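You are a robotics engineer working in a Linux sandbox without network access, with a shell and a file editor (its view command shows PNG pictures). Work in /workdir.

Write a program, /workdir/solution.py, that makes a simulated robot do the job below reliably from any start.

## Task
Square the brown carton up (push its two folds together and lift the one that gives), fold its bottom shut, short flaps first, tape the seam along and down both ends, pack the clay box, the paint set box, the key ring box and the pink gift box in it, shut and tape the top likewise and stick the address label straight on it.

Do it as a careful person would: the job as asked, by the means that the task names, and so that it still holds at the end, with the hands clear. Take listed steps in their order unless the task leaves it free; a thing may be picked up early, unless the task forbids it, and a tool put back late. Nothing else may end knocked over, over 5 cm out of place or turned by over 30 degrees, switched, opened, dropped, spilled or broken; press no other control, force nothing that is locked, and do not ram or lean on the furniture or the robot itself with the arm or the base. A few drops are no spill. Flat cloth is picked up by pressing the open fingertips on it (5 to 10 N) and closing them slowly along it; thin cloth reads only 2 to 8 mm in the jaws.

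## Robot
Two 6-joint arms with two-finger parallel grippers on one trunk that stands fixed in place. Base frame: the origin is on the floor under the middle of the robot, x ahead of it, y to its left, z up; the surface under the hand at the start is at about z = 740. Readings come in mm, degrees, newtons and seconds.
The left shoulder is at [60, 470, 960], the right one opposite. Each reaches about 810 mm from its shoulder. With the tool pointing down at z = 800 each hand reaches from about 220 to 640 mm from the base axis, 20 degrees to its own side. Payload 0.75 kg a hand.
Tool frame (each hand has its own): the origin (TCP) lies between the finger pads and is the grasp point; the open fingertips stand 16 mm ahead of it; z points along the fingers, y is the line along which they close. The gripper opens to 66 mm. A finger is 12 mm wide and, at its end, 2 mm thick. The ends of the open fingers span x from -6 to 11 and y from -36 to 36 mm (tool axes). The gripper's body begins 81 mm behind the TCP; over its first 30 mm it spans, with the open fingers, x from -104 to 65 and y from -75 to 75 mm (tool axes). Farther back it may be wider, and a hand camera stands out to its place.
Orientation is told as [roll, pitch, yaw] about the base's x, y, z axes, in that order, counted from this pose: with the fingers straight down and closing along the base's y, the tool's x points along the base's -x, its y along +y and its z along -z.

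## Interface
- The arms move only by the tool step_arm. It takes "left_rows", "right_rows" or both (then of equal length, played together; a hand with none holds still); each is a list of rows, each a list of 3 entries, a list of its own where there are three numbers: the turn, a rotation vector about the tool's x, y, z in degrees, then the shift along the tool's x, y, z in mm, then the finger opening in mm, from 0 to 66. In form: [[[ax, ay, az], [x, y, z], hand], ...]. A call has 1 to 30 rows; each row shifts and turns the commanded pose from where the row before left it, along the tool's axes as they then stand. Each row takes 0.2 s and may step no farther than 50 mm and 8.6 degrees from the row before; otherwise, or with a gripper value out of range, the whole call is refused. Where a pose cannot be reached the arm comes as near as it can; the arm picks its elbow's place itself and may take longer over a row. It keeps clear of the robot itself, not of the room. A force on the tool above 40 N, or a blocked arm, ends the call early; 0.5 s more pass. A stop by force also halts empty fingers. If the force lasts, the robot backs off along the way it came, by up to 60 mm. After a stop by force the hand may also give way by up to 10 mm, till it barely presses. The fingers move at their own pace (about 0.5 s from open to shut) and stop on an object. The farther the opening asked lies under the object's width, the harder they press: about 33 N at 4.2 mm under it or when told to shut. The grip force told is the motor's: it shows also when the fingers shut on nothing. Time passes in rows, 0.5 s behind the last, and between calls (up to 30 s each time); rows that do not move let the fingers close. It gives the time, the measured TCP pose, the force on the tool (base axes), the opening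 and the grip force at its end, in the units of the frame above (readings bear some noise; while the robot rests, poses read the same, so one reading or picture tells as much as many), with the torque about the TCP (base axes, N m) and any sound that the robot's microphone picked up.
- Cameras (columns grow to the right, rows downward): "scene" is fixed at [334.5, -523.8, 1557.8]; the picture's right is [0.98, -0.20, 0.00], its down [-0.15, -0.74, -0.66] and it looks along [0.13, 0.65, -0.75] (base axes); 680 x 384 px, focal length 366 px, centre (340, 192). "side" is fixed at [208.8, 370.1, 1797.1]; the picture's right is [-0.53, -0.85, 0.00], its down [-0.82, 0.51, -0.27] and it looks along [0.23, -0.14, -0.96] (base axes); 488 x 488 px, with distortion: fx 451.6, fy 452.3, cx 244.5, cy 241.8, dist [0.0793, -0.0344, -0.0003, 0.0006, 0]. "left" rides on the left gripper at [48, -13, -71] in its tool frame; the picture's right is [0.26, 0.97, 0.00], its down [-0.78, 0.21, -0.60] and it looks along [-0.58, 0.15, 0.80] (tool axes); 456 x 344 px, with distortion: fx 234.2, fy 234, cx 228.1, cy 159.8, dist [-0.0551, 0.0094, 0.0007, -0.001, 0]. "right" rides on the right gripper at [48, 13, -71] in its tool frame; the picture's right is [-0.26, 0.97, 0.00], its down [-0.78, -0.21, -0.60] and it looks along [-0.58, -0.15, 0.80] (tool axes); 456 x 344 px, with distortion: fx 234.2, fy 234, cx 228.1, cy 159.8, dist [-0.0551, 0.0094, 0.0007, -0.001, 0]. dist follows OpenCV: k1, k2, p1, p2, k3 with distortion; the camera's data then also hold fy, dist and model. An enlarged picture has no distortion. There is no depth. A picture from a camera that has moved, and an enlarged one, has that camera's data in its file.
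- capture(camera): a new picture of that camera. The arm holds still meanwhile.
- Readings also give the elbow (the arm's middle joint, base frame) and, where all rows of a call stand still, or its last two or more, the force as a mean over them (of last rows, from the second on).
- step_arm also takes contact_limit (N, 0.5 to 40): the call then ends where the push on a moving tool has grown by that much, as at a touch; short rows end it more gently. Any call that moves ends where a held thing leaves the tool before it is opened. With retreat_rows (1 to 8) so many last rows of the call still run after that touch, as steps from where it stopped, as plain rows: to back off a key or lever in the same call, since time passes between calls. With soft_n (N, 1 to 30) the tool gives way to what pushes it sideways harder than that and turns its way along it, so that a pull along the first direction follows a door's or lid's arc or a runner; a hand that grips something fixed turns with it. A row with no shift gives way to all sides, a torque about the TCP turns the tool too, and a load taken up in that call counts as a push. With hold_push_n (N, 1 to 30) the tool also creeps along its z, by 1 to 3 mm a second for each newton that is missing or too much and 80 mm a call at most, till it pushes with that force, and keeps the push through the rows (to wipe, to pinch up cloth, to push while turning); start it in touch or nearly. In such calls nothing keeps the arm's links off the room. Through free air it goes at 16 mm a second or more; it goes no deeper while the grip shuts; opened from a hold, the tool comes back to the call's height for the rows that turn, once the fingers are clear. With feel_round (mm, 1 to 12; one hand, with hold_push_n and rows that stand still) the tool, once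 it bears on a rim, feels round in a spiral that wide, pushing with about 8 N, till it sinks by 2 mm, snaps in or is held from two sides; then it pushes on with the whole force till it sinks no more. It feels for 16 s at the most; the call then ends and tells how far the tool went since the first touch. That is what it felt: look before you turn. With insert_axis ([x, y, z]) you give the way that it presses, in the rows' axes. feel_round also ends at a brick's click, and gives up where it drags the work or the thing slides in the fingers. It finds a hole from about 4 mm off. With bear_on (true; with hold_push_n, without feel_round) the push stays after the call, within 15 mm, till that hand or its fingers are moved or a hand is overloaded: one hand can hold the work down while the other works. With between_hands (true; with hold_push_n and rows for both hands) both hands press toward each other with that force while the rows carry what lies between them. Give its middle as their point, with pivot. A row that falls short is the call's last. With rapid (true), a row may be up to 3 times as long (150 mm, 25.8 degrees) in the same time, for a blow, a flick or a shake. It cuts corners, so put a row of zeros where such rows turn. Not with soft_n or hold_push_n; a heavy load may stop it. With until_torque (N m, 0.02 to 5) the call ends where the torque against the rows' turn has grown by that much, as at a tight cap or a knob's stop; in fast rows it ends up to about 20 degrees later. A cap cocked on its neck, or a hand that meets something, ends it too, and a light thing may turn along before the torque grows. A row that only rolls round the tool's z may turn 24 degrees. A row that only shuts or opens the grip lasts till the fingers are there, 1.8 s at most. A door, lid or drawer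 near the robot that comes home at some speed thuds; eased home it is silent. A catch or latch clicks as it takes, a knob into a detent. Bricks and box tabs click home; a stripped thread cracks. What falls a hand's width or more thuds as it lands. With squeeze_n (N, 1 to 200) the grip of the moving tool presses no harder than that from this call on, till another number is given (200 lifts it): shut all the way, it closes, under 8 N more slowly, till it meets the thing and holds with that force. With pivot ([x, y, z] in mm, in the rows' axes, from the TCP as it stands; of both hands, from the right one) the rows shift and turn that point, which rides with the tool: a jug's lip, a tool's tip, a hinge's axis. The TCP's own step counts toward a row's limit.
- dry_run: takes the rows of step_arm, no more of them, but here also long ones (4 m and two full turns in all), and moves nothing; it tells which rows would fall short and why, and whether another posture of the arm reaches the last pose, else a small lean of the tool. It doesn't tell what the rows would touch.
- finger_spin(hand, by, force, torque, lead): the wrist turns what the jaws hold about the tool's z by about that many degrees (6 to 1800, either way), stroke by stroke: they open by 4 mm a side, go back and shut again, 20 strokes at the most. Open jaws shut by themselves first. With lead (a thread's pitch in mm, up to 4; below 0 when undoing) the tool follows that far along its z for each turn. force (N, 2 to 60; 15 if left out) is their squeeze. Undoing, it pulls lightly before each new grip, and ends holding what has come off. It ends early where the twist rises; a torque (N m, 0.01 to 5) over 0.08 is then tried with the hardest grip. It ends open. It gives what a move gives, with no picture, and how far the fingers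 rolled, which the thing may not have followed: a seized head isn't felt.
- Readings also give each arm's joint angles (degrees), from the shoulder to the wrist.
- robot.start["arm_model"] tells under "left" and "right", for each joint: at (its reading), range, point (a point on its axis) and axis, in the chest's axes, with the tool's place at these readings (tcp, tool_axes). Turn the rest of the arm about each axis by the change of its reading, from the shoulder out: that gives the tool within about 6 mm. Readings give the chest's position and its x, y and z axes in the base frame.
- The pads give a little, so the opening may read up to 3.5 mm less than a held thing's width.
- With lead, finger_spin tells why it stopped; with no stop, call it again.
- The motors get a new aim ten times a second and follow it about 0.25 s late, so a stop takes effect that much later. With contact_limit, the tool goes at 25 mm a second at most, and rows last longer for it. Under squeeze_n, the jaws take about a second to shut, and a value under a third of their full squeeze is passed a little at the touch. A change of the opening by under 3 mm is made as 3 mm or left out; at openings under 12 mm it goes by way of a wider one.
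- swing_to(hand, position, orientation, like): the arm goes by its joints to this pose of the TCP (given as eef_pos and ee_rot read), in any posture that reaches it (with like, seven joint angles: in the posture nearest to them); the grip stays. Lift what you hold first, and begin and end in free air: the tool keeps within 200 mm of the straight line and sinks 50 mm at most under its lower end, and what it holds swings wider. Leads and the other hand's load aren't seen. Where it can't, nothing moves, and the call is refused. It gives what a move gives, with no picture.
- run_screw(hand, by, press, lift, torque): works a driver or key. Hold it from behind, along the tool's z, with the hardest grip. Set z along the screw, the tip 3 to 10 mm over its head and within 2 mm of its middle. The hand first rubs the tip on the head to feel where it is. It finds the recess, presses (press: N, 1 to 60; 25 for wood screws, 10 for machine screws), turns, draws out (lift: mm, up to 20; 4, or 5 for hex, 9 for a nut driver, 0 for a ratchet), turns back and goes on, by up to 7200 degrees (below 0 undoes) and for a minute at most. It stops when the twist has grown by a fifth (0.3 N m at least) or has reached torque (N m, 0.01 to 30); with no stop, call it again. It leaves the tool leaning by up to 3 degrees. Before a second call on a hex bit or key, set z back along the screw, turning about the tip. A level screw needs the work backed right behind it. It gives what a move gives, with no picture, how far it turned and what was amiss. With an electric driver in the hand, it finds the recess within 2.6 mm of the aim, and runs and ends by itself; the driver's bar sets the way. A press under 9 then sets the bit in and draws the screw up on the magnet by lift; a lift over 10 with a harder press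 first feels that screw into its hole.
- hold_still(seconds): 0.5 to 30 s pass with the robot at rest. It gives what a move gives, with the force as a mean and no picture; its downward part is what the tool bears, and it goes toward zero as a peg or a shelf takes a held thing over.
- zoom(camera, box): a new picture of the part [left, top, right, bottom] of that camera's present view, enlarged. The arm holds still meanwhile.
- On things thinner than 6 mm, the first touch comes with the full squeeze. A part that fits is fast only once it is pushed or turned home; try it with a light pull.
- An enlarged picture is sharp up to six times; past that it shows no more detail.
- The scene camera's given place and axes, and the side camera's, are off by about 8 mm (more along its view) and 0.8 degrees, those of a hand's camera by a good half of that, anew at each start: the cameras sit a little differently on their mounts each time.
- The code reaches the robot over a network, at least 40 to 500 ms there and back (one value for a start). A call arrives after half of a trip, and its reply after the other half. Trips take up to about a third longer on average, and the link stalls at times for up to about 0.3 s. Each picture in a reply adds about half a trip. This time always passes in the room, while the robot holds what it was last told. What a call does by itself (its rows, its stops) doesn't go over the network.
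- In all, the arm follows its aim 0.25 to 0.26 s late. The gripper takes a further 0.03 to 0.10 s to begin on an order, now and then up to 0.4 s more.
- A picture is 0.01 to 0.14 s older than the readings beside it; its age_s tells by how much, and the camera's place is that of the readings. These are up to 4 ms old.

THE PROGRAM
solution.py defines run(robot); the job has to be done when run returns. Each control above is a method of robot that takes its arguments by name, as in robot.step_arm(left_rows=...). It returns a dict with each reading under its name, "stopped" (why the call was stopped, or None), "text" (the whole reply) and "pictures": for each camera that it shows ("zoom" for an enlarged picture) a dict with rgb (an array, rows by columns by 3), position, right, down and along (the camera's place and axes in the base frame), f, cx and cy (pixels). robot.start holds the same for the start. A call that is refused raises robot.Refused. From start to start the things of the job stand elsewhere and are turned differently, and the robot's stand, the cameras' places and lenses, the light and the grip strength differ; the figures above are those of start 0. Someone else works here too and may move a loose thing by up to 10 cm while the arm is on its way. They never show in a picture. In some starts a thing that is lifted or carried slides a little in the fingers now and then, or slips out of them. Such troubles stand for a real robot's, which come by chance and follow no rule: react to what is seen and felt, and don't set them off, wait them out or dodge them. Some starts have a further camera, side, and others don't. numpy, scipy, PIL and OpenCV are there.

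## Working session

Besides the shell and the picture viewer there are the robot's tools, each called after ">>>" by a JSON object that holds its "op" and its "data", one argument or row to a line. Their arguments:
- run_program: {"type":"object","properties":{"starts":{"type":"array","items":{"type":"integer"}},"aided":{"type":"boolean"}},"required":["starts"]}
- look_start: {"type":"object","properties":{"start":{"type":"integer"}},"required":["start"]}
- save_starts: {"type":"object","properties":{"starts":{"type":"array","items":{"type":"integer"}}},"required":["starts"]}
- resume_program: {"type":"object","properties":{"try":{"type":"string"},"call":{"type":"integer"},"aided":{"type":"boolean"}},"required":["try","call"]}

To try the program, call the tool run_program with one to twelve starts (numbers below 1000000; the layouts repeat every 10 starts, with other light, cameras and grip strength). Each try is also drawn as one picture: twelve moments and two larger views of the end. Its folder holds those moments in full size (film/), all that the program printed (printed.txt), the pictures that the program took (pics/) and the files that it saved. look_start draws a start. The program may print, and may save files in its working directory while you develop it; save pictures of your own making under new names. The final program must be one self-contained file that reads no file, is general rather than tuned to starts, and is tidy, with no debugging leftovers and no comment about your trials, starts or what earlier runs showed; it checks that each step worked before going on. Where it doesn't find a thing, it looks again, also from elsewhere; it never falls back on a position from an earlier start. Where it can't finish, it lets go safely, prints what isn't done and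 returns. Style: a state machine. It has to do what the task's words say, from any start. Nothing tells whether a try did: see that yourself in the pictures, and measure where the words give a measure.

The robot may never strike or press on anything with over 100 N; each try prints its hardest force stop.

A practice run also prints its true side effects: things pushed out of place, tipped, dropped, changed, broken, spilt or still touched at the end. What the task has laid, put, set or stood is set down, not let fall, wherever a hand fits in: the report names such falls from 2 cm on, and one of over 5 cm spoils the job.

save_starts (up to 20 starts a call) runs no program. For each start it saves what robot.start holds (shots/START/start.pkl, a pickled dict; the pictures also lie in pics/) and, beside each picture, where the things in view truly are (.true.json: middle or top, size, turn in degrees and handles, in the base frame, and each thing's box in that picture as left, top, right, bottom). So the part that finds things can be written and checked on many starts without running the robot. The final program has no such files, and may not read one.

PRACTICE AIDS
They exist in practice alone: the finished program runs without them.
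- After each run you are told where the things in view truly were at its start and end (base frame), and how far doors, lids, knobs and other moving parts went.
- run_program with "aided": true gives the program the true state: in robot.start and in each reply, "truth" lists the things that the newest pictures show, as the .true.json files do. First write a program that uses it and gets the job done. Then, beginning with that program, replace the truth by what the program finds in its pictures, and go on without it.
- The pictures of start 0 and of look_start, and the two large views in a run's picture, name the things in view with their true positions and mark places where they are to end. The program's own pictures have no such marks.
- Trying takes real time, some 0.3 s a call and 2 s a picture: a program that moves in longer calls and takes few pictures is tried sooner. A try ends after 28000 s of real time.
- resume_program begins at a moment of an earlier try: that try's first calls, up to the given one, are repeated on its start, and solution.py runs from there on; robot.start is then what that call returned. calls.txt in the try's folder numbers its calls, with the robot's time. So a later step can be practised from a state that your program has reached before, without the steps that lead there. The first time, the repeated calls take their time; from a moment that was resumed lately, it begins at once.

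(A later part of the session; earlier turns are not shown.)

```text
truly, parts that move: door lever turns from 0 (shut) to 40 (open) degrees: -0 at the start, -0 to -0 on the way, -0 at the end; brown carton left bottom flap turns from 90 (shut) to 0 (open) degrees: 0 at the start, -1.3 to 172 on the way, 89.7 at the end; brown carton left wall turns from 90 (shut) to 0 (open) degrees: 2 at the start, 2 to 107.6 on the way, 87.4 at the end; brown carton front bottom flap turns from 90 (shut) to 0 (open) degrees: 0 at the start, -2.8 to 90.7 on the way, 90 at the end; brown carton left top flap turns from 90 (shut) to 0 (open) degrees: 0 at the start, 0 to 172 on the way, 102.4 at the end; brown carton back bottom flap turns from 90 (shut) to 0 (open) degrees: 0 at the start, -2.4 to 90.7 on the way, 90 at the end; brown carton front top flap turns from 90 (shut) to 0 (open) degrees: 0 at the start, -119.5 to 90.7 on the way, 90.4 at the end; brown carton back wall turns from 90 (shut) to 0 (open) degrees: 178 at the start, 72.4 to 178 on the way, 92.6 at the end
All done.

start 10753: the program ran to its end; ended at 1106 s after 577 calls; force stops 0; side effects: none; picture: runs/141_start10753/film.png
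truly, at the start (base frame, mm): brown carton middle [460.0, 106.0, 742.0], turned -106.0 degrees; clay box middle [466.0, 301.0, 765.0], turned -167.0 degrees; brown carton inside top [417.0, 118.0, 818.0], turned -106.0 degrees; paint set box middle [453.0, 380.0, 763.0], turned -174.0 degrees; key ring box middle [439.0, 458.0, 761.0], turned -164.0 degrees; pink gift box middle [425.0, 537.0, 767.0], turned -177.0 degrees; address label middle [423.0, -260.0, 815.0], turned -94.0 degrees; brown carton back bottom flap middle [334.0, -15.0, 751.0], turned to 0.0 degrees (shut 90.0, open 0.0); brown carton back wall middle [420.0, -39.0, 751.0], turned to 178.0 degrees (shut 90.0, open 0.0); brown carton right wall middle [410.0, -73.0, 744.0], turned to 2.0 degrees (shut 90.0, open 0.0); brown carton front bottom flap middle [374.0, 129.0, 742.0], turned to 0.0 degrees (shut 90.0, open 0.0); brown carton left bottom flap middle [387.0, 162.0, 748.0], turned to 0.0 degrees (shut 90.0, open 0.0); order ware board middle [450.0, 420.0, 744.0], turned -170.0 degrees; brown carton left wall middle [469.0, 139.0, 748.0], turned to 2.0 degrees (shut 90.0, open 0.0); brown carton back top flap middle [505.0, -63.0, 751.0], turned to 0.0 degrees (shut 90.0, open 0.0); brown carton front top flap middle [545.0, 82.0, 742.0], turned to 0.0 degrees (shut 90.0, open 0.0)
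truly, at the end (base frame, mm): brown carton middle [374.0, -101.0, 792.0], turned 139.0 degrees; clay box middle [442.0, -17.0, 763.0], turned 141.0 degrees; brown carton inside top [424.0, -43.0, 748.0], turned 139.0 degrees; paint set box middle [400.0, -68.0, 761.0], turned 140.0 degrees; key ring box middle [405.0, -60.0, 787.0], turned 140.0 degrees; pink gift box middle [439.0, -16.0, 797.0], turned 140.0 degrees; address label middle [414.0, -59.0, 845.0], turned -130.0 degrees; brown carton front top flap middle [399.0, -72.0, 843.0], turned to 90.4 degrees (shut 90.0, open 0.0); brown carton back top flap middle [444.0, -9.0, 843.0], turned to 90.6 degrees (shut 90.0, open 0.0); brown carton left top flap middle [477.0, -90.0, 831.0], turned to 101.6 degrees (shut 90.0, open 0.0); brown carton right top flap middle [366.0, 9.0, 831.0], turned to 101.6 degrees (shut 90.0, open 0.0); brown carton left wall middle [507.0, -113.0, 792.0], turned to 87.5 degrees (shut 90.0, open 0.0); brown carton back wall middle [469.0, 20.0, 792.0], turned to 92.5 degrees (shut 90.0, open 0.0); brown carton right wall middle [337.0, 32.0, 792.0], turned to 87.5 degrees (shut 90.0, open 0.0); brown carton front bottom flap middle [399.0, -72.0, 742.0], turned to 90.0 degrees (shut 90.0, open 0.0); brown carton left bottom flap middle [476.0, -90.0, 745.0], turned to 89.7 degrees (shut 90.0, open 0.0)
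truly, parts that move: brown carton back bottom flap turns from 90 (shut) to 0 (open) degrees: 0 at the start, -2.3 to 90.8 on the way, 90 at the end; brown carton back wall turns from 90 (shut) to 0 (open) degrees: 178 at the start, 71.2 to 178 on the way, 92.5 at the end; brown carton right wall turns from 90 (shut) to 0 (open) degrees: 2 at the start, 2 to 108.8 on the way, 87.5 at the end; brown carton front bottom flap turns from 90 (shut) to 0 (open) degrees: 0 at the start, -1.5 to 90.8 on the way, 90 at the end; brown carton left bottom flap turns from 90 (shut) to 0 (open) degrees: 0 at the start, -0.6 to 172 on the way, 89.7 at the end; brown carton left wall turns from 90 (shut) to 0 (open) degrees: 2 at the start, 2 to 108.8 on the way, 87.5 at the end; brown carton back top flap turns from 90 (shut) to 0 (open) degrees: 0 at the start, -110.3 to 90.7 on the way, 90.6 at the end; brown carton front top flap turns from 90 (shut) to 0 (open) degrees: 0 at the start, -120.9 to 90.6 on the way, 90.4 at the end
All done.

start 11864: the program ran to its end; ended at 1112 s after 568 calls; force stops 0; side effects: none; picture: runs/141_start11864/film.png
truly, at the start (base frame, mm): brown carton middle [430.0, 100.0, 742.0], turned -90.0 degrees; clay box middle [341.0, 411.0, 765.0], turned 111.0 degrees; brown carton inside top [385.0, 100.0, 818.0], turned -90.0 degrees; paint set box middle [417.0, 436.0, 763.0], turned 104.0 degrees; key ring box middle [493.0, 461.0, 761.0], turned 114.0 degrees; pink gift box middle [568.0, 487.0, 767.0], turned 101.0 degrees; address label middle [469.0, -250.0, 815.0], turned -90.0 degrees; red tape gun middle [454.0, -405.0, 769.0], turned 0.0 degrees; order ware board middle [456.0, 444.0, 744.0],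 turned 108.0 degrees; orange t-shirt middle [694.0, -658.0, 772.0], its own corners (two of the hem, then the upper outer ends) [[689.0, -579.0, 741.0], [698.0, -651.0, 741.0], [596.0, -708.0, 741.0], [771.0, -604.0, 741.0]], the middle of its top edge [672.0, -742.0, 745.0], 21% lying open; brown carton left bottom flap middle [345.0, 135.0, 748.0], turned to 0.0 degrees (shut 90.0, open 0.0); brown carton left wall middle [430.0, 135.0, 748.0], turned to 2.0 degrees (shut 90.0, open 0.0); door lever middle [89.0, 671.0, 1021.0], turned to -0.0 degrees (shut 0.0, open 40.0); brown carton front bottom flap middle [341.0, 100.0, 742.0], turned to 0.0 degrees (shut 90.0, open 0.0); label feeder middle [495.0, -250.0, 777.0], turned -90.0 degrees; brown carton left top flap middle [515.0, 135.0, 748.0], turned to 0.0 degrees (shut 90.0, open 0.0)
truly, at the end (base frame, mm): brown carton middle [373.0, -92.0, 792.0], turned 141.0 degrees; clay box middle [440.0, -3.0, 763.0], turned 140.0 degrees; brown carton inside top [422.0, -33.0, 748.0], turned 141.0 degrees; paint set box middle [398.0, -55.0, 761.0], turned 140.0 degrees; key ring box middle [400.0, -48.0, 787.0], turned 139.0 degrees; pink gift box middle [432.0, -8.0, 797.0], turned 53.0 degrees; address label middle [412.0, -49.0, 845.0], turned -130.0 degrees; brown carton front top flap middle [398.0, -63.0, 843.0], turned to 90.5 degrees (shut 90.0, open 0.0); brown carton back top flap middle [441.0, 1.0, 843.0], turned to 90.7 degrees (shut 90.0, open 0.0); brown carton left top flap middle [476.0, -79.0, 831.0], turned to 101.6 degrees (shut 90.0, open 0.0); brown carton right top flap middle [362.0, 17.0, 830.0], turned to 104.0 degrees (shut 90.0, open 0.0); brown carton left wall middle [506.0, -102.0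, 792.0], turned to 87.5 degrees (shut 90.0, open 0.0); brown carton back wall middle [466.0, 30.0, 792.0], turned to 92.5 degrees (shut 90.0, open 0.0); brown carton right wall middle [333.0, 40.0, 792.0], turned to 87.5 degrees (shut 90.0, open 0.0); brown carton front bottom flap middle [398.0, -63.0, 742.0], turned to 90.0 degrees (shut 90.0, open 0.0); brown carton left bottom flap middle [476.0, -79.0, 745.0], turned to 89.7 degrees (shut 90.0, open 0.0)
truly, parts that move: brown carton left bottom flap turns from 90 (shut) to 0 (open) degrees: 0 at the start, -1 to 172 on the way, 89.7 at the end; brown carton left wall turns from 90 (shut) to 0 (open) degrees: 2 at the start, 2 to 110.2 on the way, 87.5 at the end; door lever turns from 0 (shut) to 40 (open) degrees: -0 at the start, -0 to -0 on the way, -0 at the end; brown carton front bottom flap turns from 90 (shut) to 0 (open) degrees: 0 at the start, -4.7 to 90.7 on the way, 90 at the end; brown carton left top flap turns from 90 (shut) to 0 (open) degrees: 0 at the start, 0 to 172 on the way, 101.6 at the end; brown carton front top flap turns from 90 (shut) to 0 (open) degrees: 0 at the start, -119.4 to 90.7 on the way, 90.5 at the end; brown carton back bottom flap turns from 90 (shut) to 0 (open) degrees: 0 at the start, -2.4 to 90.7 on the way, 90 at the end; brown carton back wall turns from 90 (shut) to 0 (open) degrees: 178 at the start, 69.8 to 178 on the way, 92.5 at the end
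All done.

start 12975: the program ran to its end; ended at 1099 s after 589 calls; force stops 0; side effects: none; picture: runs/141_start12975/film.png
truly, at the start (base frame, mm): brown carton middle [480.0, 100.0, 742.0], turned -90.0 degrees; clay box middle [462.0, 573.0, 765.0], turned 0.0 degrees; brown carton inside top [435.0, 100.0, 818.0], turned -90.0 degrees; paint set box middle [458.0, 494.0, 763.0], turned -7.0 degrees; key ring box middle [454.0, 414.0, 761.0], turned 3.0 degrees; pink gift box middle [451.0, 334.0, 767.0], turned -10.0 degrees; address label middle [519.0, -250.0, 815.0], turned -90.0 degrees; order ware board middle [451.0, 454.0, 744.0], turned -3.0 degrees; red tape gun middle [504.0, -405.0, 769.0], turned 0.0 degrees; door lever middle [139.0, 671.0, 1021.0], turned to -0.0 degrees (shut 0.0, open 40.0); brown carton left bottom flap middle [395.0, 135.0, 748.0], turned to 0.0 degrees (shut 90.0, open 0.0); orange t-shirt middle [744.0, -658.0, 772.0], its own corners (two of the hem, then the upper outer ends) [[739.0, -579.0, 741.0], [748.0, -651.0, 741.0], [646.0, -708.0, 741.0], [821.0, -604.0, 741.0]], the middle of its top edge [722.0, -742.0, 745.0], 21% lying open; brown carton left wall middle [480.0, 135.0, 748.0], turned to 2.0 degrees (shut 90.0, open 0.0); label feeder middle [545.0, -250.0, 777.0], turned -90.0 degrees; brown carton front bottom flap middle [391.0, 100.0, 742.0], turned to 0.0 degrees (shut 90.0, open 0.0)
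truly, at the end (base frame, mm): brown carton middle [365.0, -60.0, 792.0], turned 142.0 degrees; clay box middle [430.0, 27.0, 763.0], turned -37.0 degrees; brown carton inside top [412.0, 0.0, 748.0], turned 142.0 degrees; paint set box middle [392.0, -28.0, 761.0], turned -38.0 degrees; key ring box middle [397.0, -22.0, 787.0], turned -37.0 degrees; pink gift box middle [427.0, 28.0, 797.0], turned -37.0 degrees; address label middle [402.0, -15.0, 845.0], turned -129.0 degrees; brown carton front top flap middle [388.0, -31.0, 843.0], turned to 90.4 degrees (shut 90.0, open 0.0); brown carton back top flap middle [431.0, 34.0, 843.0], turned to 90.5 degrees (shut 90.0, open 0.0); brown carton left top flap middle [467.0, -46.0, 833.0], turned to 99.1 degrees (shut 90.0, open 0.0); brown carton right top flap middle [353.0, 49.0, 833.0], turned to 99.2 degrees (shut 90.0, open 0.0); brown carton left wall middle [498.0, -68.0, 792.0], turned to 87.5 degrees (shut 90.0, open 0.0); brown carton back wall middle [455.0, 64.0, 792.0], turned to 92.5 degrees (shut 90.0, open 0.0); brown carton right wall middle [322.0, 71.0, 792.0], turned to 87.5 degrees (shut 90.0, open 0.0); brown carton front bottom flap middle [388.0, -31.0, 742.0], turned to 90.0 degrees (shut 90.0, open 0.0); brown carton left bottom flap middle [467.0, -45.0, 745.0], turned to 89.7 degrees (shut 90.0, open 0.0)
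truly, parts that move: door lever turns from 0 (shut) to 40 (open) degrees: -0 at the start, -0 to -0 on the way, -0 at the end; brown carton left bottom flap turns from 90 (shut) to 0 (open) degrees: 0 at the start, -0.4 to 172 on the way, 89.7 at the end; brown carton left wall turns from 90 (shut) to 0 (open) degrees: 2 at the start, 2 to 108.8 on the way, 87.5 at the end; brown carton front bottom flap turns from 90 (shut) to 0 (open) degrees: 0 at the start, -1.5 to 90.9 on the way, 90 at the end; brown carton left top flap turns from 90 (shut) to 0 (open) degrees: 0 at the start, 0 to 172 on the way, 99.1 at the end; brown carton front top flap turns from 90 (shut) to 0 (open) degrees: 0 at the start, -119.7 to 90.6 on the way, 90.4 at the end; brown carton back bottom flap turns from 90 (shut) to 0 (open) degrees: 0 at the start, -5.1 to 90.9 on the way, 90 at the end; brown carton back wall turns from 90 (shut) to 0 (open) degrees: 178 at the start, 71.2 to 178 on the way, 92.5 at the end
square: the walls did not part
All done.

start 13086: the program ran to its end; ended at 1128 s after 577 calls; force stops 0; side effects: none; picture: runs/141_start13086/film.png
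truly, at the start (base frame, mm): brown carton middle [430.0, 100.0, 742.0], turned -90.0 degrees; clay box middle [434.0, 284.0, 765.0], turned 179.0 degrees; brown carton inside top [385.0, 100.0, 818.0], turned -90.0 degrees; paint set box middle [439.0, 364.0, 763.0], turned 172.0 degrees; key ring box middle [445.0, 444.0, 761.0], turned -178.0 degrees; pink gift box middle [451.0, 524.0, 767.0], turned 169.0 degrees; address label middle [469.0, -250.0, 815.0], turned -90.0 degrees; brown carton back bottom flap middle [341.0, -50.0, 751.0], turned to 0.0 degrees (shut 90.0, open 0.0); order ware board middle [447.0, 404.0, 744.0], turned 176.0 degrees; brown carton front bottom flap middle [341.0, 100.0, 742.0], turned to 0.0 degrees (shut 90.0, open 0.0); brown carton back wall middle [430.0, -50.0, 751.0], turned to 178.0 degrees (shut 90.0, open 0.0); brown carton left bottom flap middle [345.0, 135.0, 748.0], turned to 0.0 degrees (shut 90.0, open 0.0); brown carton left wall middle [430.0, 135.0, 748.0], turned to 2.0 degrees (shut 90.0, open 0.0); brown carton back top flap middle [519.0, -50.0, 751.0], turned to 0.0 degrees (shut 90.0, open 0.0); brown carton front top flap middle [519.0, 100.0, 742.0], turned to 0.0 degrees (shut 90.0, open 0.0); brown carton left top flap middle [515.0, 135.0, 748.0], turned to 0.0 degrees (shut 90.0, open 0.0)
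truly, at the end (base frame, mm): brown carton middle [375.0, -93.0, 792.0], turned 140.0 degrees; clay box middle [445.0, -11.0, 763.0], turned 137.0 degrees; brown carton inside top [424.0, -34.0, 748.0], turned 140.0 degrees; paint set box middle [402.0, -57.0, 761.0], turned 140.0 degrees; key ring box middle [405.0, -50.0, 787.0], turned 141.0 degrees; address label middle [414.0, -46.0, 845.0], turned -129.0 degrees; brown carton front top flap middle [400.0, -64.0, 843.0], turned to 90.4 degrees (shut 90.0, open 0.0); brown carton back top flap middle [444.0, -1.0, 843.0], turned to 90.5 degrees (shut 90.0, open 0.0); brown carton left top flap middle [478.0, -81.0, 832.0], turned to 100.2 degrees (shut 90.0, open 0.0); brown carton right top flap middle [366.0, 17.0, 833.0], turned to 99.7 degrees (shut 90.0, open 0.0); brown carton left wall middle [508.0, -104.0, 792.0], turned to 87.5 degrees (shut 90.0, open 0.0); brown carton back wall middle [469.0, 29.0, 792.0], turned to 92.5 degrees (shut 90.0, open 0.0); brown carton front bottom flap middle [400.0, -64.0, 742.0], turned to 90.0 degrees (shut 90.0, open 0.0); brown carton right wall middle [336.0, 40.0, 792.0], turned to 87.5 degrees (shut 90.0, open 0.0); brown carton left bottom flap middle [477.0, -81.0, 745.0], turned to 89.7 degrees (shut 90.0, open 0.0); brown carton back bottom flap middle [444.0, -1.0, 742.0], turned to 90.0 degrees (shut 90.0, open 0.0)
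truly, parts that move: brown carton back bottom flap turns from 90 (shut) to 0 (open) degrees: 0 at the start, -3.1 to 90.7 on the way, 90 at the end; brown carton front bottom flap turns from 90 (shut) to 0 (open) degrees: 0 at the start, 0 to 90.6 on the way, 90 at the end; brown carton back wall turns from 90 (shut) to 0 (open) degrees: 178 at the start, 71.3 to 178 on the way, 92.5 at the end; brown carton left bottom flap turns from 90 (shut) to 0 (open) degrees: 0 at the start, -0.6 to 172 on the way, 89.7 at the end; brown carton left wall turns from 90 (shut) to 0 (open) degrees: 2 at the start, 2 to 108.7 on the way, 87.5 at the end; brown carton back top flap turns from 90 (shut) to 0 (open) degrees: 0 at the start, -113.6 to 90.6 on the way, 90.5 at the end; brown carton front top flap turns from 90 (shut) to 0 (open) degrees: 0 at the start, -118.8 to 90.6 on the way, 90.4 at the end; brown carton left top flap turns from 90 (shut) to 0 (open) degrees: 0 at the start, 0 to 172 on the way, 100.2 at the end
All done.

start 14197: the program ran to its end; ended at 1175 s after 604 calls; force stops 0; side effects: none; picture: runs/141_start14197/film.png
truly, at the start (base frame, mm): brown carton middle [449.0, 87.0, 742.0], turned -80.0 degrees; clay box middle [425.0, 521.0, 765.0], turned 31.0 degrees; brown carton inside top [405.0, 80.0, 818.0], turned -80.0 degrees; paint set box middle [463.0, 450.0, 763.0], turned 24.0 degrees; key ring box middle [502.0, 380.0, 761.0], turned 34.0 degrees; pink gift box middle [540.0, 310.0, 767.0], turned 21.0 degrees; address label middle [440.0, -253.0, 815.0], turned -91.0 degrees; order ware board middle [478.0, 413.0, 744.0], turned 28.0 degrees; brown carton back bottom flap middle [388.0, -76.0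, 751.0], turned to 0.0 degrees (shut 90.0, open 0.0); brown carton front bottom flap middle [362.0, 72.0, 742.0], turned to 0.0 degrees (shut 90.0, open 0.0); brown carton left bottom flap middle [359.0, 107.0, 748.0], turned to 0.0 degrees (shut 90.0, open 0.0); brown carton left wall middle [443.0, 122.0, 748.0], turned to 2.0 degrees (shut 90.0, open 0.0); brown carton left top flap middle [527.0, 137.0, 748.0], turned to 0.0 degrees (shut 90.0, open 0.0); brown carton back wall middle [475.0, -60.0, 751.0], turned to 178.0 degrees (shut 90.0, open 0.0); brown carton front top flap middle [537.0, 103.0, 742.0], turned to 0.0 degrees (shut 90.0, open 0.0); label feeder middle [466.0, -253.0, 777.0], turned -91.0 degrees
truly, at the end (base frame, mm): brown carton middle [368.0, -95.0, 792.0], turned 140.0 degrees; clay box middle [435.0, -6.0, 763.0], turned -40.0 degrees; brown carton inside top [417.0, -36.0, 748.0], turned 140.0 degrees; paint set box middle [394.0, -58.0, 761.0], turned -39.0 degrees; key ring box middle [397.0, -50.0, 787.0], turned -41.0 degrees; pink gift box middle [425.0, -7.0, 797.0], turned 51.0 degrees; address label middle [405.0, -53.0, 845.0], turned -131.0 degrees; brown carton front top flap middle [392.0, -65.0, 843.0], turned to 90.5 degrees (shut 90.0, open 0.0); brown carton back top flap middle [437.0, -2.0, 843.0], turned to 90.6 degrees (shut 90.0, open 0.0); brown carton left top flap middle [471.0, -83.0, 832.0], turned to 101.5 degrees (shut 90.0, open 0.0); brown carton right top flap middle [359.0, 15.0, 831.0], turned to 102.3 degrees (shut 90.0, open 0.0); brown carton left wall middle [501.0, -106.0, 792.0], turned to 87.6 degrees (shut 90.0, open 0.0); brown carton back wall middle [462.0, 27.0, 792.0], turned to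 92.4 degrees (shut 90.0, open 0.0); brown carton right wall middle [329.0, 38.0, 792.0], turned to 87.6 degrees (shut 90.0, open 0.0); brown carton front bottom flap middle [392.0, -65.0, 742.0], turned to 90.0 degrees (shut 90.0, open 0.0); brown carton left bottom flap middle [470.0, -82.0, 745.0], turned to 89.7 degrees (shut 90.0, open 0.0)
truly, parts that move: brown carton back bottom flap turns from 90 (shut) to 0 (open) degrees: 0 at the start, -3.3 to 90.7 on the way, 90 at the end; brown carton front bottom flap turns from 90 (shut) to 0 (open) degrees: 0 at the start, -3.8 to 90.6 on the way, 90 at the end; brown carton left bottom flap turns from 90 (shut) to 0 (open) degrees: 0 at the start, -1.1 to 172 on the way, 89.7 at the end; brown carton left wall turns from 90 (shut) to 0 (open) degrees: 2 at the start, 2 to 110.5 on the way, 87.6 at the end; brown carton left top flap turns from 90 (shut) to 0 (open) degrees: 0 at the start, 0 to 172 on the way, 101.5 at the end; brown carton back wall turns from 90 (shut) to 0 (open) degrees: 178 at the start, 69.5 to 178 on the way, 92.4 at the end; brown carton front top flap turns from 90 (shut) to 0 (open) degrees: 0 at the start, -118.3 to 90.6 on the way, 90.5 at the end; brown carton back top flap turns from 90 (shut) to 0 (open) degrees: 0 at the start, -110.6 to 90.7 on the way, 90.6 at the end
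square: the walls did not part
square: the walls did not part
All done.

start 15208: the program ran to its end; ended at 1199 s after 582 calls; force stops 0; side effects: none; picture: runs/141_start15208/film.png
truly, at the start (base frame, mm): brown carton middle [380.0, 100.0, 742.0], turned -90.0 degrees; clay box middle [382.0, 293.0, 765.0], turned 176.0 degrees; brown carton inside top [335.0, 100.0, 818.0], turned -90.0 degrees; paint set box middle [392.0, 372.0, 763.0], turned 169.0 degrees; key ring box middle [402.0, 451.0, 761.0], turned 179.0 degrees; pink gift box middle [412.0, 531.0, 767.0], turned 166.0 degrees; address label middle [419.0, -250.0, 815.0], turned -90.0 degrees; brown carton back bottom flap middle [291.0, -50.0, 751.0], turned to 0.0 degrees (shut 90.0, open 0.0); brown carton right bottom flap middle [295.0, -85.0, 744.0], turned to -0.0 degrees (shut 90.0, open 0.0); brown carton front bottom flap middle [291.0, 100.0, 742.0], turned to 0.0 degrees (shut 90.0, open 0.0); brown carton back wall middle [380.0, -50.0, 751.0], turned to 178.0 degrees (shut 90.0, open 0.0); brown carton left bottom flap middle [295.0, 135.0, 748.0], turned to 0.0 degrees (shut 90.0, open 0.0); brown carton right wall middle [380.0, -85.0, 744.0], turned to 2.0 degrees (shut 90.0, open 0.0); brown carton left wall middle [380.0, 135.0, 748.0], turned to 2.0 degrees (shut 90.0, open 0.0); order ware board middle [402.0, 411.0, 744.0], turned 173.0 degrees; brown carton back top flap middle [469.0, -50.0, 751.0], turned to 0.0 degrees (shut 90.0, open 0.0)
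truly, at the end (base frame, mm): brown carton middle [371.0, -94.0, 792.0], turned 140.0 degrees; clay box middle [447.0, -10.0, 763.0], turned 140.0 degrees; brown carton inside top [421.0, -36.0, 748.0], turned 140.0 degrees; paint set box middle [402.0, -61.0, 761.0], turned 138.0 degrees; key ring box middle [403.0, -54.0, 787.0], turned 140.0 degrees; pink gift box middle [437.0, -11.0, 797.0], turned 140.0 degrees; address label middle [411.0, -51.0, 845.0], turned -129.0 degrees; brown carton front top flap middle [396.0, -65.0, 843.0], turned to 90.4 degrees (shut 90.0, open 0.0); brown carton back top flap middle [441.0, -2.0, 843.0], turned to 90.6 degrees (shut 90.0, open 0.0); brown carton left top flap middle [474.0, -83.0, 831.0], turned to 102.3 degrees (shut 90.0, open 0.0); brown carton right top flap middle [362.0, 16.0, 831.0], turned to 102.0 degrees (shut 90.0, open 0.0); brown carton left wall middle [504.0, -105.0, 792.0], turned to 87.5 degrees (shut 90.0, open 0.0); brown carton back wall middle [465.0, 27.0, 792.0], turned to 92.5 degrees (shut 90.0, open 0.0); brown carton right wall middle [333.0, 38.0, 792.0], turned to 87.5 degrees (shut 90.0, open 0.0); brown carton front bottom flap middle [396.0, -65.0, 742.0], turned to 90.0 degrees (shut 90.0, open 0.0); brown carton left bottom flap middle [474.0, -82.0, 745.0], turned to 89.7 degrees (shut 90.0, open 0.0)
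truly, parts that move: brown carton back bottom flap turns from 90 (shut) to 0 (open) degrees: 0 at the start, -3.5 to 90.8 on the way, 90 at the end; brown carton right bottom flap turns from 90 (shut) to 0 (open) degrees: -0 at the start, -0.3 to 172 on the way, 89.7 at the end; brown carton front bottom flap turns from 90 (shut) to 0 (open) degrees: 0 at the start, -1.5 to 90.8 on the way, 90 at the end; brown carton back wall turns from 90 (shut) to 0 (open) degrees: 178 at the start, 73.7 to 178 on the way, 92.5 at the end; brown carton left bottom flap turns from 90 (shut) to 0 (open) degrees: 0 at the start, -0.7 to 172 on the way, 89.7 at the end; brown carton right wall turns from 90 (shut) to 0 (open) degrees: 2 at the start, 2 to 106.3 on the way, 87.5 at the end; brown carton left wall turns from 90 (shut) to 0 (open) degrees: 2 at the start, 2 to 106.3 on the way, 87.5 at the end; brown carton back top flap turns from 90 (shut) to 0 (open) degrees: 0 at the start, -113.7 to 90.7 on the way, 90.6 at the end
square: the walls did not part
All done.

start 16319: the program ran to its end; ended at 1195 s after 552 calls; force stops 0; side effects: none; picture: runs/141_start16319/film.png
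truly, at the start (base frame, mm): brown carton middle [430.0, 100.0, 742.0], turned -90.0 degrees; clay box middle [344.0, 476.0, 765.0], turned 67.0 degrees; brown carton inside top [385.0, 100.0, 818.0], turned -90.0 degrees; paint set box middle [415.0, 441.0, 763.0], turned 60.0 degrees; key ring box middle [487.0, 406.0, 761.0], turned 70.0 degrees; pink gift box middle [559.0, 371.0, 767.0], turned 57.0 degrees; address label middle [469.0, -250.0, 815.0], turned -90.0 degrees; brown carton back bottom flap middle [341.0, -50.0, 751.0], turned to 0.0 degrees (shut 90.0, open 0.0); brown carton back wall middle [430.0, -50.0, 751.0], turned to 178.0 degrees (shut 90.0, open 0.0); brown carton right bottom flap middle [345.0, -85.0, 744.0], turned to -0.0 degrees (shut 90.0, open 0.0); brown carton front bottom flap middle [341.0, 100.0, 742.0], turned to 0.0 degrees (shut 90.0, open 0.0); brown carton left bottom flap middle [345.0, 135.0, 748.0], turned to 0.0 degrees (shut 90.0, open 0.0); brown carton left wall middle [430.0, 135.0, 748.0], turned to 2.0 degrees (shut 90.0, open 0.0); brown carton back top flap middle [519.0, -50.0, 751.0], turned to 0.0 degrees (shut 90.0, open 0.0); brown carton front top flap middle [519.0, 100.0, 742.0], turned to 0.0 degrees (shut 90.0, open 0.0); brown carton left top flap middle [515.0, 135.0, 748.0], turned to 0.0 degrees (shut 90.0, open 0.0)
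truly, at the end (base frame, mm): brown carton middle [371.0, -93.0, 792.0], turned 140.0 degrees; clay box middle [440.0, -7.0, 763.0], turned -39.0 degrees; brown carton inside top [420.0, -33.0, 748.0], turned 140.0 degrees; paint set box middle [399.0, -59.0, 761.0], turned -40.0 degrees; key ring box middle [402.0, -52.0, 787.0], turned 140.0 degrees; pink gift box middle [430.0, -8.0, 797.0], turned 51.0 degrees; address label middle [411.0, -49.0, 845.0], turned -130.0 degrees; brown carton front top flap middle [395.0, -63.0, 843.0], turned to 90.5 degrees (shut 90.0, open 0.0); brown carton back top flap middle [440.0, 0.0, 843.0], turned to 90.7 degrees (shut 90.0, open 0.0); brown carton left top flap middle [474.0, -80.0, 831.0], turned to 102.5 degrees (shut 90.0, open 0.0); brown carton right top flap middle [361.0, 17.0, 830.0], turned to 103.4 degrees (shut 90.0, open 0.0); brown carton left wall middle [504.0, -103.0, 792.0], turned to 87.5 degrees (shut 90.0, open 0.0); brown carton back wall middle [464.0, 30.0, 792.0], turned to 92.5 degrees (shut 90.0, open 0.0); brown carton front bottom flap middle [395.0, -63.0, 742.0], turned to 90.0 degrees (shut 90.0, open 0.0); brown carton right wall middle [331.0, 40.0, 792.0], turned to 87.5 degrees (shut 90.0, open 0.0); brown carton left bottom flap middle [473.0, -80.0, 745.0], turned to 89.7 degrees (shut 90.0, open 0.0)
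truly, parts that move: brown carton back bottom flap turns from 90 (shut) to 0 (open) degrees: 0 at the start, -3 to 90.7 on the way, 90 at the end; brown carton back wall turns from 90 (shut) to 0 (open) degrees: 178 at the start, 71.4 to 178 on the way, 92.5 at the end; brown carton right bottom flap turns from 90 (shut) to 0 (open) degrees: -0 at the start, -0 to 172 on the way, 89.7 at the end; brown carton front bottom flap turns from 90 (shut) to 0 (open) degrees: 0 at the start, 0 to 90.8 on the way, 90 at the end; brown carton left bottom flap turns from 90 (shut) to 0 (open) degrees: 0 at the start, -0.3 to 172 on the way, 89.7 at the end; brown carton left wall turns from 90 (shut) to 0 (open) degrees: 2 at the start, 2 to 108.6 on the way, 87.5 at the end; brown carton back top flap turns from 90 (shut) to 0 (open) degrees: 0 at the start, -112 to 90.8 on the way, 90.7 at the end; brown carton front top flap turns from 90 (shut) to 0 (open) degrees: 0 at the start, -120.7 to 90.7 on the way, 90.5 at the end
All done.

start 17423: the program ran to its end; ended at 1062 s after 577 calls; force stops 0; side effects: none; picture: runs/141_start17423/film.png
truly, at the start (base frame, mm): clay box middle [466.0, 301.0, 765.0], turned -167.0 degrees; brown carton inside top [417.0, 118.0, 818.0], turned -106.0 degrees; paint set box middle [453.0, 380.0, 763.0], turned -174.0 degrees; key ring box middle [439.0, 458.0, 761.0], turned -164.0 degrees; pink gift box middle [425.0, 537.0, 767.0], turned -177.0 degrees; address label middle [423.0, -260.0, 815.0], turned -94.0 degrees; brown carton back bottom flap middle [334.0, -15.0, 751.0], turned to 0.0 degrees (shut 90.0, open 0.0); brown carton right bottom flap middle [328.0, -50.0, 744.0], turned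 to -0.0 degrees (shut 90.0, open 0.0); brown carton back wall middle [420.0, -39.0, 751.0], turned to 178.0 degrees (shut 90.0, open 0.0); brown carton front bottom flap middle [374.0, 129.0, 742.0], turned to 0.0 degrees (shut 90.0, open 0.0); brown carton left bottom flap middle [387.0, 162.0, 748.0], turned to 0.0 degrees (shut 90.0, open 0.0); brown carton back top flap middle [505.0, -63.0, 751.0], turned to 0.0 degrees (shut 90.0, open 0.0); brown carton left wall middle [469.0, 139.0, 748.0], turned to 2.0 degrees (shut 90.0, open 0.0); brown carton front top flap middle [545.0, 82.0, 742.0], turned to 0.0 degrees (shut 90.0, open 0.0); brown carton left top flap middle [551.0, 117.0, 748.0], turned to 0.0 degrees (shut 90.0, open 0.0); order ware board middle [450.0, 420.0, 744.0], turned -170.0 degrees
truly, at the end (base frame, mm): brown carton middle [372.0, -106.0, 792.0], turned 140.0 degrees; clay box middle [439.0, -18.0, 763.0], turned 140.0 degrees; brown carton inside top [422.0, -48.0, 748.0], turned 140.0 degrees; paint set box middle [398.0, -69.0, 761.0], turned 140.0 degrees; key ring box middle [398.0, -64.0, 787.0], turned 140.0 degrees; pink gift box middle [433.0, -18.0, 797.0], turned 139.0 degrees; address label middle [408.0, -60.0, 845.0], turned -129.0 degrees; brown carton front top flap middle [397.0, -77.0, 843.0], turned to 90.4 degrees (shut 90.0, open 0.0); brown carton back top flap middle [442.0, -14.0, 843.0], turned to 90.6 degrees (shut 90.0, open 0.0); brown carton left top flap middle [475.0, -95.0, 832.0], turned to 101.4 degrees (shut 90.0, open 0.0); brown carton right top flap middle [363.0, 4.0, 831.0], turned to 102.3 degrees (shut 90.0, open 0.0); brown carton left wall middle [505.0, -118.0, 792.0], turned to 87.5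 degrees (shut 90.0, open 0.0); brown carton back wall middle [466.0, 15.0, 792.0], turned to 92.5 degrees (shut 90.0, open 0.0); brown carton right wall middle [334.0, 27.0, 792.0], turned to 87.5 degrees (shut 90.0, open 0.0); brown carton front bottom flap middle [397.0, -77.0, 742.0], turned to 90.0 degrees (shut 90.0, open 0.0); brown carton left bottom flap middle [474.0, -94.0, 745.0], turned to 89.7 degrees (shut 90.0, open 0.0)
truly, parts that move: brown carton back bottom flap turns from 90 (shut) to 0 (open) degrees: 0 at the start, -2.6 to 90.8 on the way, 90 at the end; brown carton right bottom flap turns from 90 (shut) to 0 (open) degrees: -0 at the start, -0 to 172 on the way, 89.7 at the end; brown carton back wall turns from 90 (shut) to 0 (open) degrees: 178 at the start, 79.1 to 178 on the way, 92.5 at the end; brown carton front bottom flap turns from 90 (shut) to 0 (open) degrees: 0 at the start, -1.5 to 90.8 on the way, 90 at the end; brown carton left bottom flap turns from 90 (shut) to 0 (open) degrees: 0 at the start, -0.8 to 172 on the way, 89.7 at the end; brown carton back top flap turns from 90 (shut) to 0 (open) degrees: 0 at the start, -108.9 to 90.7 on the way, 90.6 at the end; brown carton left wall turns from 90 (shut) to 0 (open) degrees: 2 at the start, 2 to 100.9 on the way, 87.5 at the end; brown carton front top flap turns from 90 (shut) to 0 (open) degrees: 0 at the start, -117.9 to 90.6 on the way, 90.4 at the end
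All done.

start 18536: the program ran to its end; ended at 1161 s after 564 calls; force stops 0; side effects: none; picture: runs/141_start18536/film.png
truly, at the start (base frame, mm): brown carton middle [430.0, 100.0, 742.0], turned -90.0 degrees; clay box middle [434.0, 284.0, 765.0], turned 179.0 degrees; brown carton inside top [385.0, 100.0, 818.0], turned -90.0 degrees; paint set box middle [439.0, 364.0, 763.0], turned 172.0 degrees; key ring box middle [445.0, 444.0, 761.0], turned -178.0 degrees; pink gift box middle [451.0, 524.0, 767.0], turned 169.0 degrees; address label middle [469.0, -250.0, 815.0], turned -90.0 degrees; brown carton back bottom flap middle [341.0, -50.0, 751.0], turned to 0.0 degrees (shut 90.0, open 0.0); brown carton front bottom flap middle [341.0, 100.0, 742.0], turned to 0.0 degrees (shut 90.0, open 0.0); order ware board middle [447.0, 404.0, 744.0], turned 176.0 degrees; brown carton left bottom flap middle [345.0, 135.0, 748.0], turned to 0.0 degrees (shut 90.0, open 0.0); brown carton back wall middle [430.0, -50.0, 751.0], turned to 178.0 degrees (shut 90.0, open 0.0); brown carton right wall middle [430.0, -85.0, 744.0], turned to 2.0 degrees (shut 90.0, open 0.0); brown carton left wall middle [430.0, 135.0, 748.0], turned to 2.0 degrees (shut 90.0, open 0.0); brown carton back top flap middle [519.0, -50.0, 751.0], turned to 0.0 degrees (shut 90.0, open 0.0); brown carton left top flap middle [515.0, 135.0, 748.0], turned to 0.0 degrees (shut 90.0, open 0.0)
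truly, at the end (base frame, mm): brown carton middle [374.0, -91.0, 792.0], turned 140.0 degrees; clay box middle [445.0, -6.0, 763.0], turned -39.0 degrees; brown carton inside top [423.0, -32.0, 748.0], turned 140.0 degrees; paint set box middle [402.0, -58.0, 761.0], turned 141.0 degrees; pink gift box middle [439.0, -6.0, 797.0], turned 139.0 degrees; address label middle [412.0, -43.0, 845.0], turned -129.0 degrees; brown carton front top flap middle [399.0, -62.0, 843.0], turned to 90.5 degrees (shut 90.0, open 0.0); brown carton back top flap middle [443.0, 2.0, 843.0], turned to 90.6 degrees (shut 90.0, open 0.0); brown carton left top flap middle [477.0, -79.0, 831.0], turned to 101.8 degrees (shut 90.0, open 0.0); brown carton right top flap middle [365.0, 19.0, 831.0], turned to 101.9 degrees (shut 90.0, open 0.0); brown carton left wall middle [507.0, -101.0, 792.0], turned to 87.5 degrees (shut 90.0, open 0.0); brown carton back wall middle [468.0, 31.0, 792.0], turned to 92.5 degrees (shut 90.0, open 0.0); brown carton right wall middle [335.0, 42.0, 792.0], turned to 87.5 degrees (shut 90.0, open 0.0); brown carton front bottom flap middle [399.0, -62.0, 742.0], turned to 90.0 degrees (shut 90.0, open 0.0); brown carton left bottom flap middle [477.0, -78.0, 745.0], turned to 89.7 degrees (shut 90.0, open 0.0); brown carton back bottom flap middle [443.0, 2.0, 742.0], turned to 90.0 degrees (shut 90.0, open 0.0)
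truly, parts that move: brown carton back bottom flap turns from 90 (shut) to 0 (open) degrees: 0 at the start, -2.1 to 90.7 on the way, 90 at the end; brown carton front bottom flap turns from 90 (shut) to 0 (open) degrees: 0 at the start, -2.8 to 90.6 on the way, 90 at the end; brown carton left bottom flap turns from 90 (shut) to 0 (open) degrees: 0 at the start, -1.4 to 172 on the way, 89.7 at the end; brown carton back wall turns from 90 (shut) to 0 (open) degrees: 178 at the start, 71.6 to 178 on the way, 92.5 at the end; brown carton right wall turns from 90 (shut) to 0 (open) degrees: 2 at the start, 2 to 108.4 on the way, 87.5 at the end; brown carton left wall turns from 90 (shut) to 0 (open) degrees: 2 at the start, 2 to 108.4 on the way, 87.5 at the end; brown carton back top flap turns from 90 (shut) to 0 (open) degrees: 0 at the start, -112.6 to 90.7 on the way, 90.6 at the end; brown carton left top flap turns from 90 (shut) to 0 (open) degrees: 0 at the start, 0 to 172 on the way, 101.8 at the end
All done.
```

```bash
cd /workdir; sed -n '/def box_grip/,/def fetch_label/p' dev/src/g_job.py; grep -n "" runs/141_start8531/calls.txt | sed -n 305,372p | awk '{printf "%s %s %s | ", $1,$2,$4}' | sed 's/[0-9]*://g'; ls runs/141_start8531/pics/*.png | xargs -n1 basename | sort -n | tail -n +95 | head -40 | tr '\n' ' '
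```

```text
    def box_grip(self, name):
        """The pose from which to take a box across its width, with the most room for the fingers."""
        (x, y, yaw, _), (length, width, height) = self.place[name], SIZES[name]
        on_board = self.obstacles[BOARD].distance(vec(x, y, TABLE + 4)) < 0
        top = vec(x, y, TABLE + 9 * on_board + max(24, height - 3))
        others = [self.obstacles[other] for other in self.obstacles if other not in (name, BOARD)]
        homeward = unit((SHOULDER[LEFT] + Y * 100 - top) * (1, 1, 0))
        ways = [rot(Z, yaw + turn) @ X for turn in range(0, 360, 90 if length == width else 180)]
        poses = [Pose(top, axes_zx(leaning(way, 12), way), min(66, width + 16)) for way in ways]
        poses = [pose for pose in poses if self.left.postures(pose.shifted(Z * 60), 1, 6)]
        check(poses, f'the {name} is out of reach')
        return max(poses, key=lambda pose: min(clearance(pose, others), 3) + pose.R[:, 0] @ homeward)

    def take_box(self):
        """Pick up the next box, after a last look from close by in case it has been moved."""
        if not self.unpacked:
            self.done.add(PACKED)
            return self.true_up
        name = self.unpacked[0]
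        self.park(RIGHT)
        self.find(name, LEFT, self.place[name], 130)
        pick = self.box_grip(name)
        self.go(LEFT, pick.shifted(Z * 70).having(jaw=66))
        self.move(LEFT, pick.shifted(Z * 37), step=10)
        kind, found = KINDS[name], self.place[name]
        now = fit([self.picture(LEFT)], kind.at, found, (4, 4, 2, 1), kind.colour, (9, 5, 3, 3), step=3)
        if now.share < .4 or norm((now.x - found)[:2]) > 7:
            self.shift(LEFT, Z * 70)
            return self.take_box
        self.move(LEFT, pick.shifted((now.x - found)[:3] * (1, 1, 0)), step=6)
        if self.reply['left_force'][2] > 9:  # the fingertips have met the board
            self.shift(LEFT, Z * 3)
        else:
            self.settle(LEFT)
        self.grip(LEFT, 0)
        check(abs(self.left.opening - SIZES[name][1] + 1) < 5, f'the {name} is not between the fingers')
        self.left.held = np.array([(x, 0, 18, 34) for x in (-30, 0, 30)], float)
        del self.obstacles[name]
        self.shift(LEFT, Z * 60, step=10)
        return self.put_box

    def put_box(self):
        """The long boxes go on the carton's floor, the small ones on those; all keep clear of the short flaps."""
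        name, carton = self.unpacked[0], self.carton
        (_, width, height), (aside, floor, tilt) = SIZES[name], SLOTS[name]
        midway = 2 - aside * cos(carton.skew)
        put = Pose(carton.point(midway, aside - .3 * tilt, TABLE + floor + height + 3 + .4 * abs(tilt)),
                   rot(carton.t, -tilt) @ axes_zx(leaning(carton.t, 12), carton.t), 0)
        self.go(LEFT, put.shifted(Z * (985 - put.p[2])))
        self.move(LEFT, put.shifted(Z * 32))
        try:
            self.move(LEFT, put, step=5)
        except Stopped:
            check(self.left.pose.p[2] < put.p[2] + 26, f'the {name} does not go down')
        self.left.held = EMPTY
        self.grip(LEFT, width + 8)
        self.shift(LEFT, Z * 30 - carton.w * tilt / 2, Z * (930 - put.p[2]), step=12)
        return self.inspect_box

    def inspect_box(self):
        """A box is packed once its colour shows inside the carton; until then it is fetched from where it lies."""
        name, carton = self.unpacked[0], self.see_carton(sides=(LEFT,))
        inside = carton.point(*np.mgrid[-98:99:4, -62:63:4].reshape(2, -1, 1), TABLE + 60)
        for bearing, slope in ((125, 62), (150, 80)):
            for view in self.look(LEFT, carton.point(0, 0, carton.top + 26), bearing, slope, 390):
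                areas = {box: 16 * (view.sample(KINDS[box].colour, view.project(inside)) > .5).sum() for box in BOXES}
                if areas[name] - self.colours_inside[name] > .4 * np.prod(SIZES[name][:2]):
                    self.colours_inside = areas
                    self.unpacked.remove(name)
                    self.obstacles.pop(name, None)
                    return self.take_box
        return self.take_box

    # ---- the label

    def fetch_label(self):
305 632.5 step_arm | 306 634.4 step_arm | 307 638.5 step_arm | 308 641.0 step_arm | 309 643.0 step_arm | 310 644.3 step_arm | 311 648.2 step_arm | 312 650.9 step_arm | 313 651.1 capture | 314 651.3 zoom | 315 651.6 zoom | 316 653.1 step_arm | 317 653.2 capture | 318 654.4 step_arm | 319 657.0 step_arm | 320 657.2 capture | 321 659.3 step_arm | 322 660.8 step_arm | 323 661.0 capture | 324 663.1 step_arm | 325 664.0 step_arm | 326 665.5 step_arm | 327 667.4 step_arm | 328 669.8 step_arm | 329 671.2 step_arm | 330 672.6 step_arm | 331 673.5 swing_to | 332 675.8 step_arm | 333 676.6 swing_to | 334 677.6 step_arm | 335 679.9 step_arm | 336 680.0 capture | 337 680.3 zoom | 338 680.5 zoom | 339 681.9 step_arm | 340 682.1 capture | 341 684.6 step_arm | 342 684.8 capture | 343 685.8 step_arm | 344 688.6 step_arm | 345 688.7 capture | 346 692.2 step_arm | 347 692.4 capture | 348 694.7 step_arm | 349 694.9 capture | 350 698.3 step_arm | 351 698.5 capture | 352 701.1 step_arm | 353 701.2 capture | 354 706.1 step_arm | 355 707.5 step_arm | 356 707.7 capture | 357 709.9 step_arm | 358 710.8 step_arm | 359 712.3 step_arm | 360 713.5 step_arm | 361 715.0 step_arm | 362 716.1 step_arm | 363 717.8 step_arm | 364 722.3 step_arm | 365 723.2 step_arm | 366 725.5 step_arm | 367 725.6 capture | 368 726.0 zoom | 369 726.3 zoom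 | 370 727.7 step_arm | 371 727.8 capture | 372 730.3 step_arm | 382_zoom.png 384_left.png 386_left.png 389_left.png 391_left.png 393_left.png 395_left.png 397_left.png 400_left.png 412_left.png 413_zoom.png 414_zoom.png 416_left.png 418_left.png 421_left.png 424_left.png 438_left.png 439_zoom.png 440_zoom.png 442_left.png 444_left.png 447_left.png 450_left.png 462_left.png 463_zoom.png 464_zoom.png 466_left.png 468_left.png 471_left.png 473_left.png 475_left.png 478_left.png 491_left.png 492_zoom.png 493_zoom.png 495_left.png 498_left.png 501_left.png 503_left.png 505_left.png 
```

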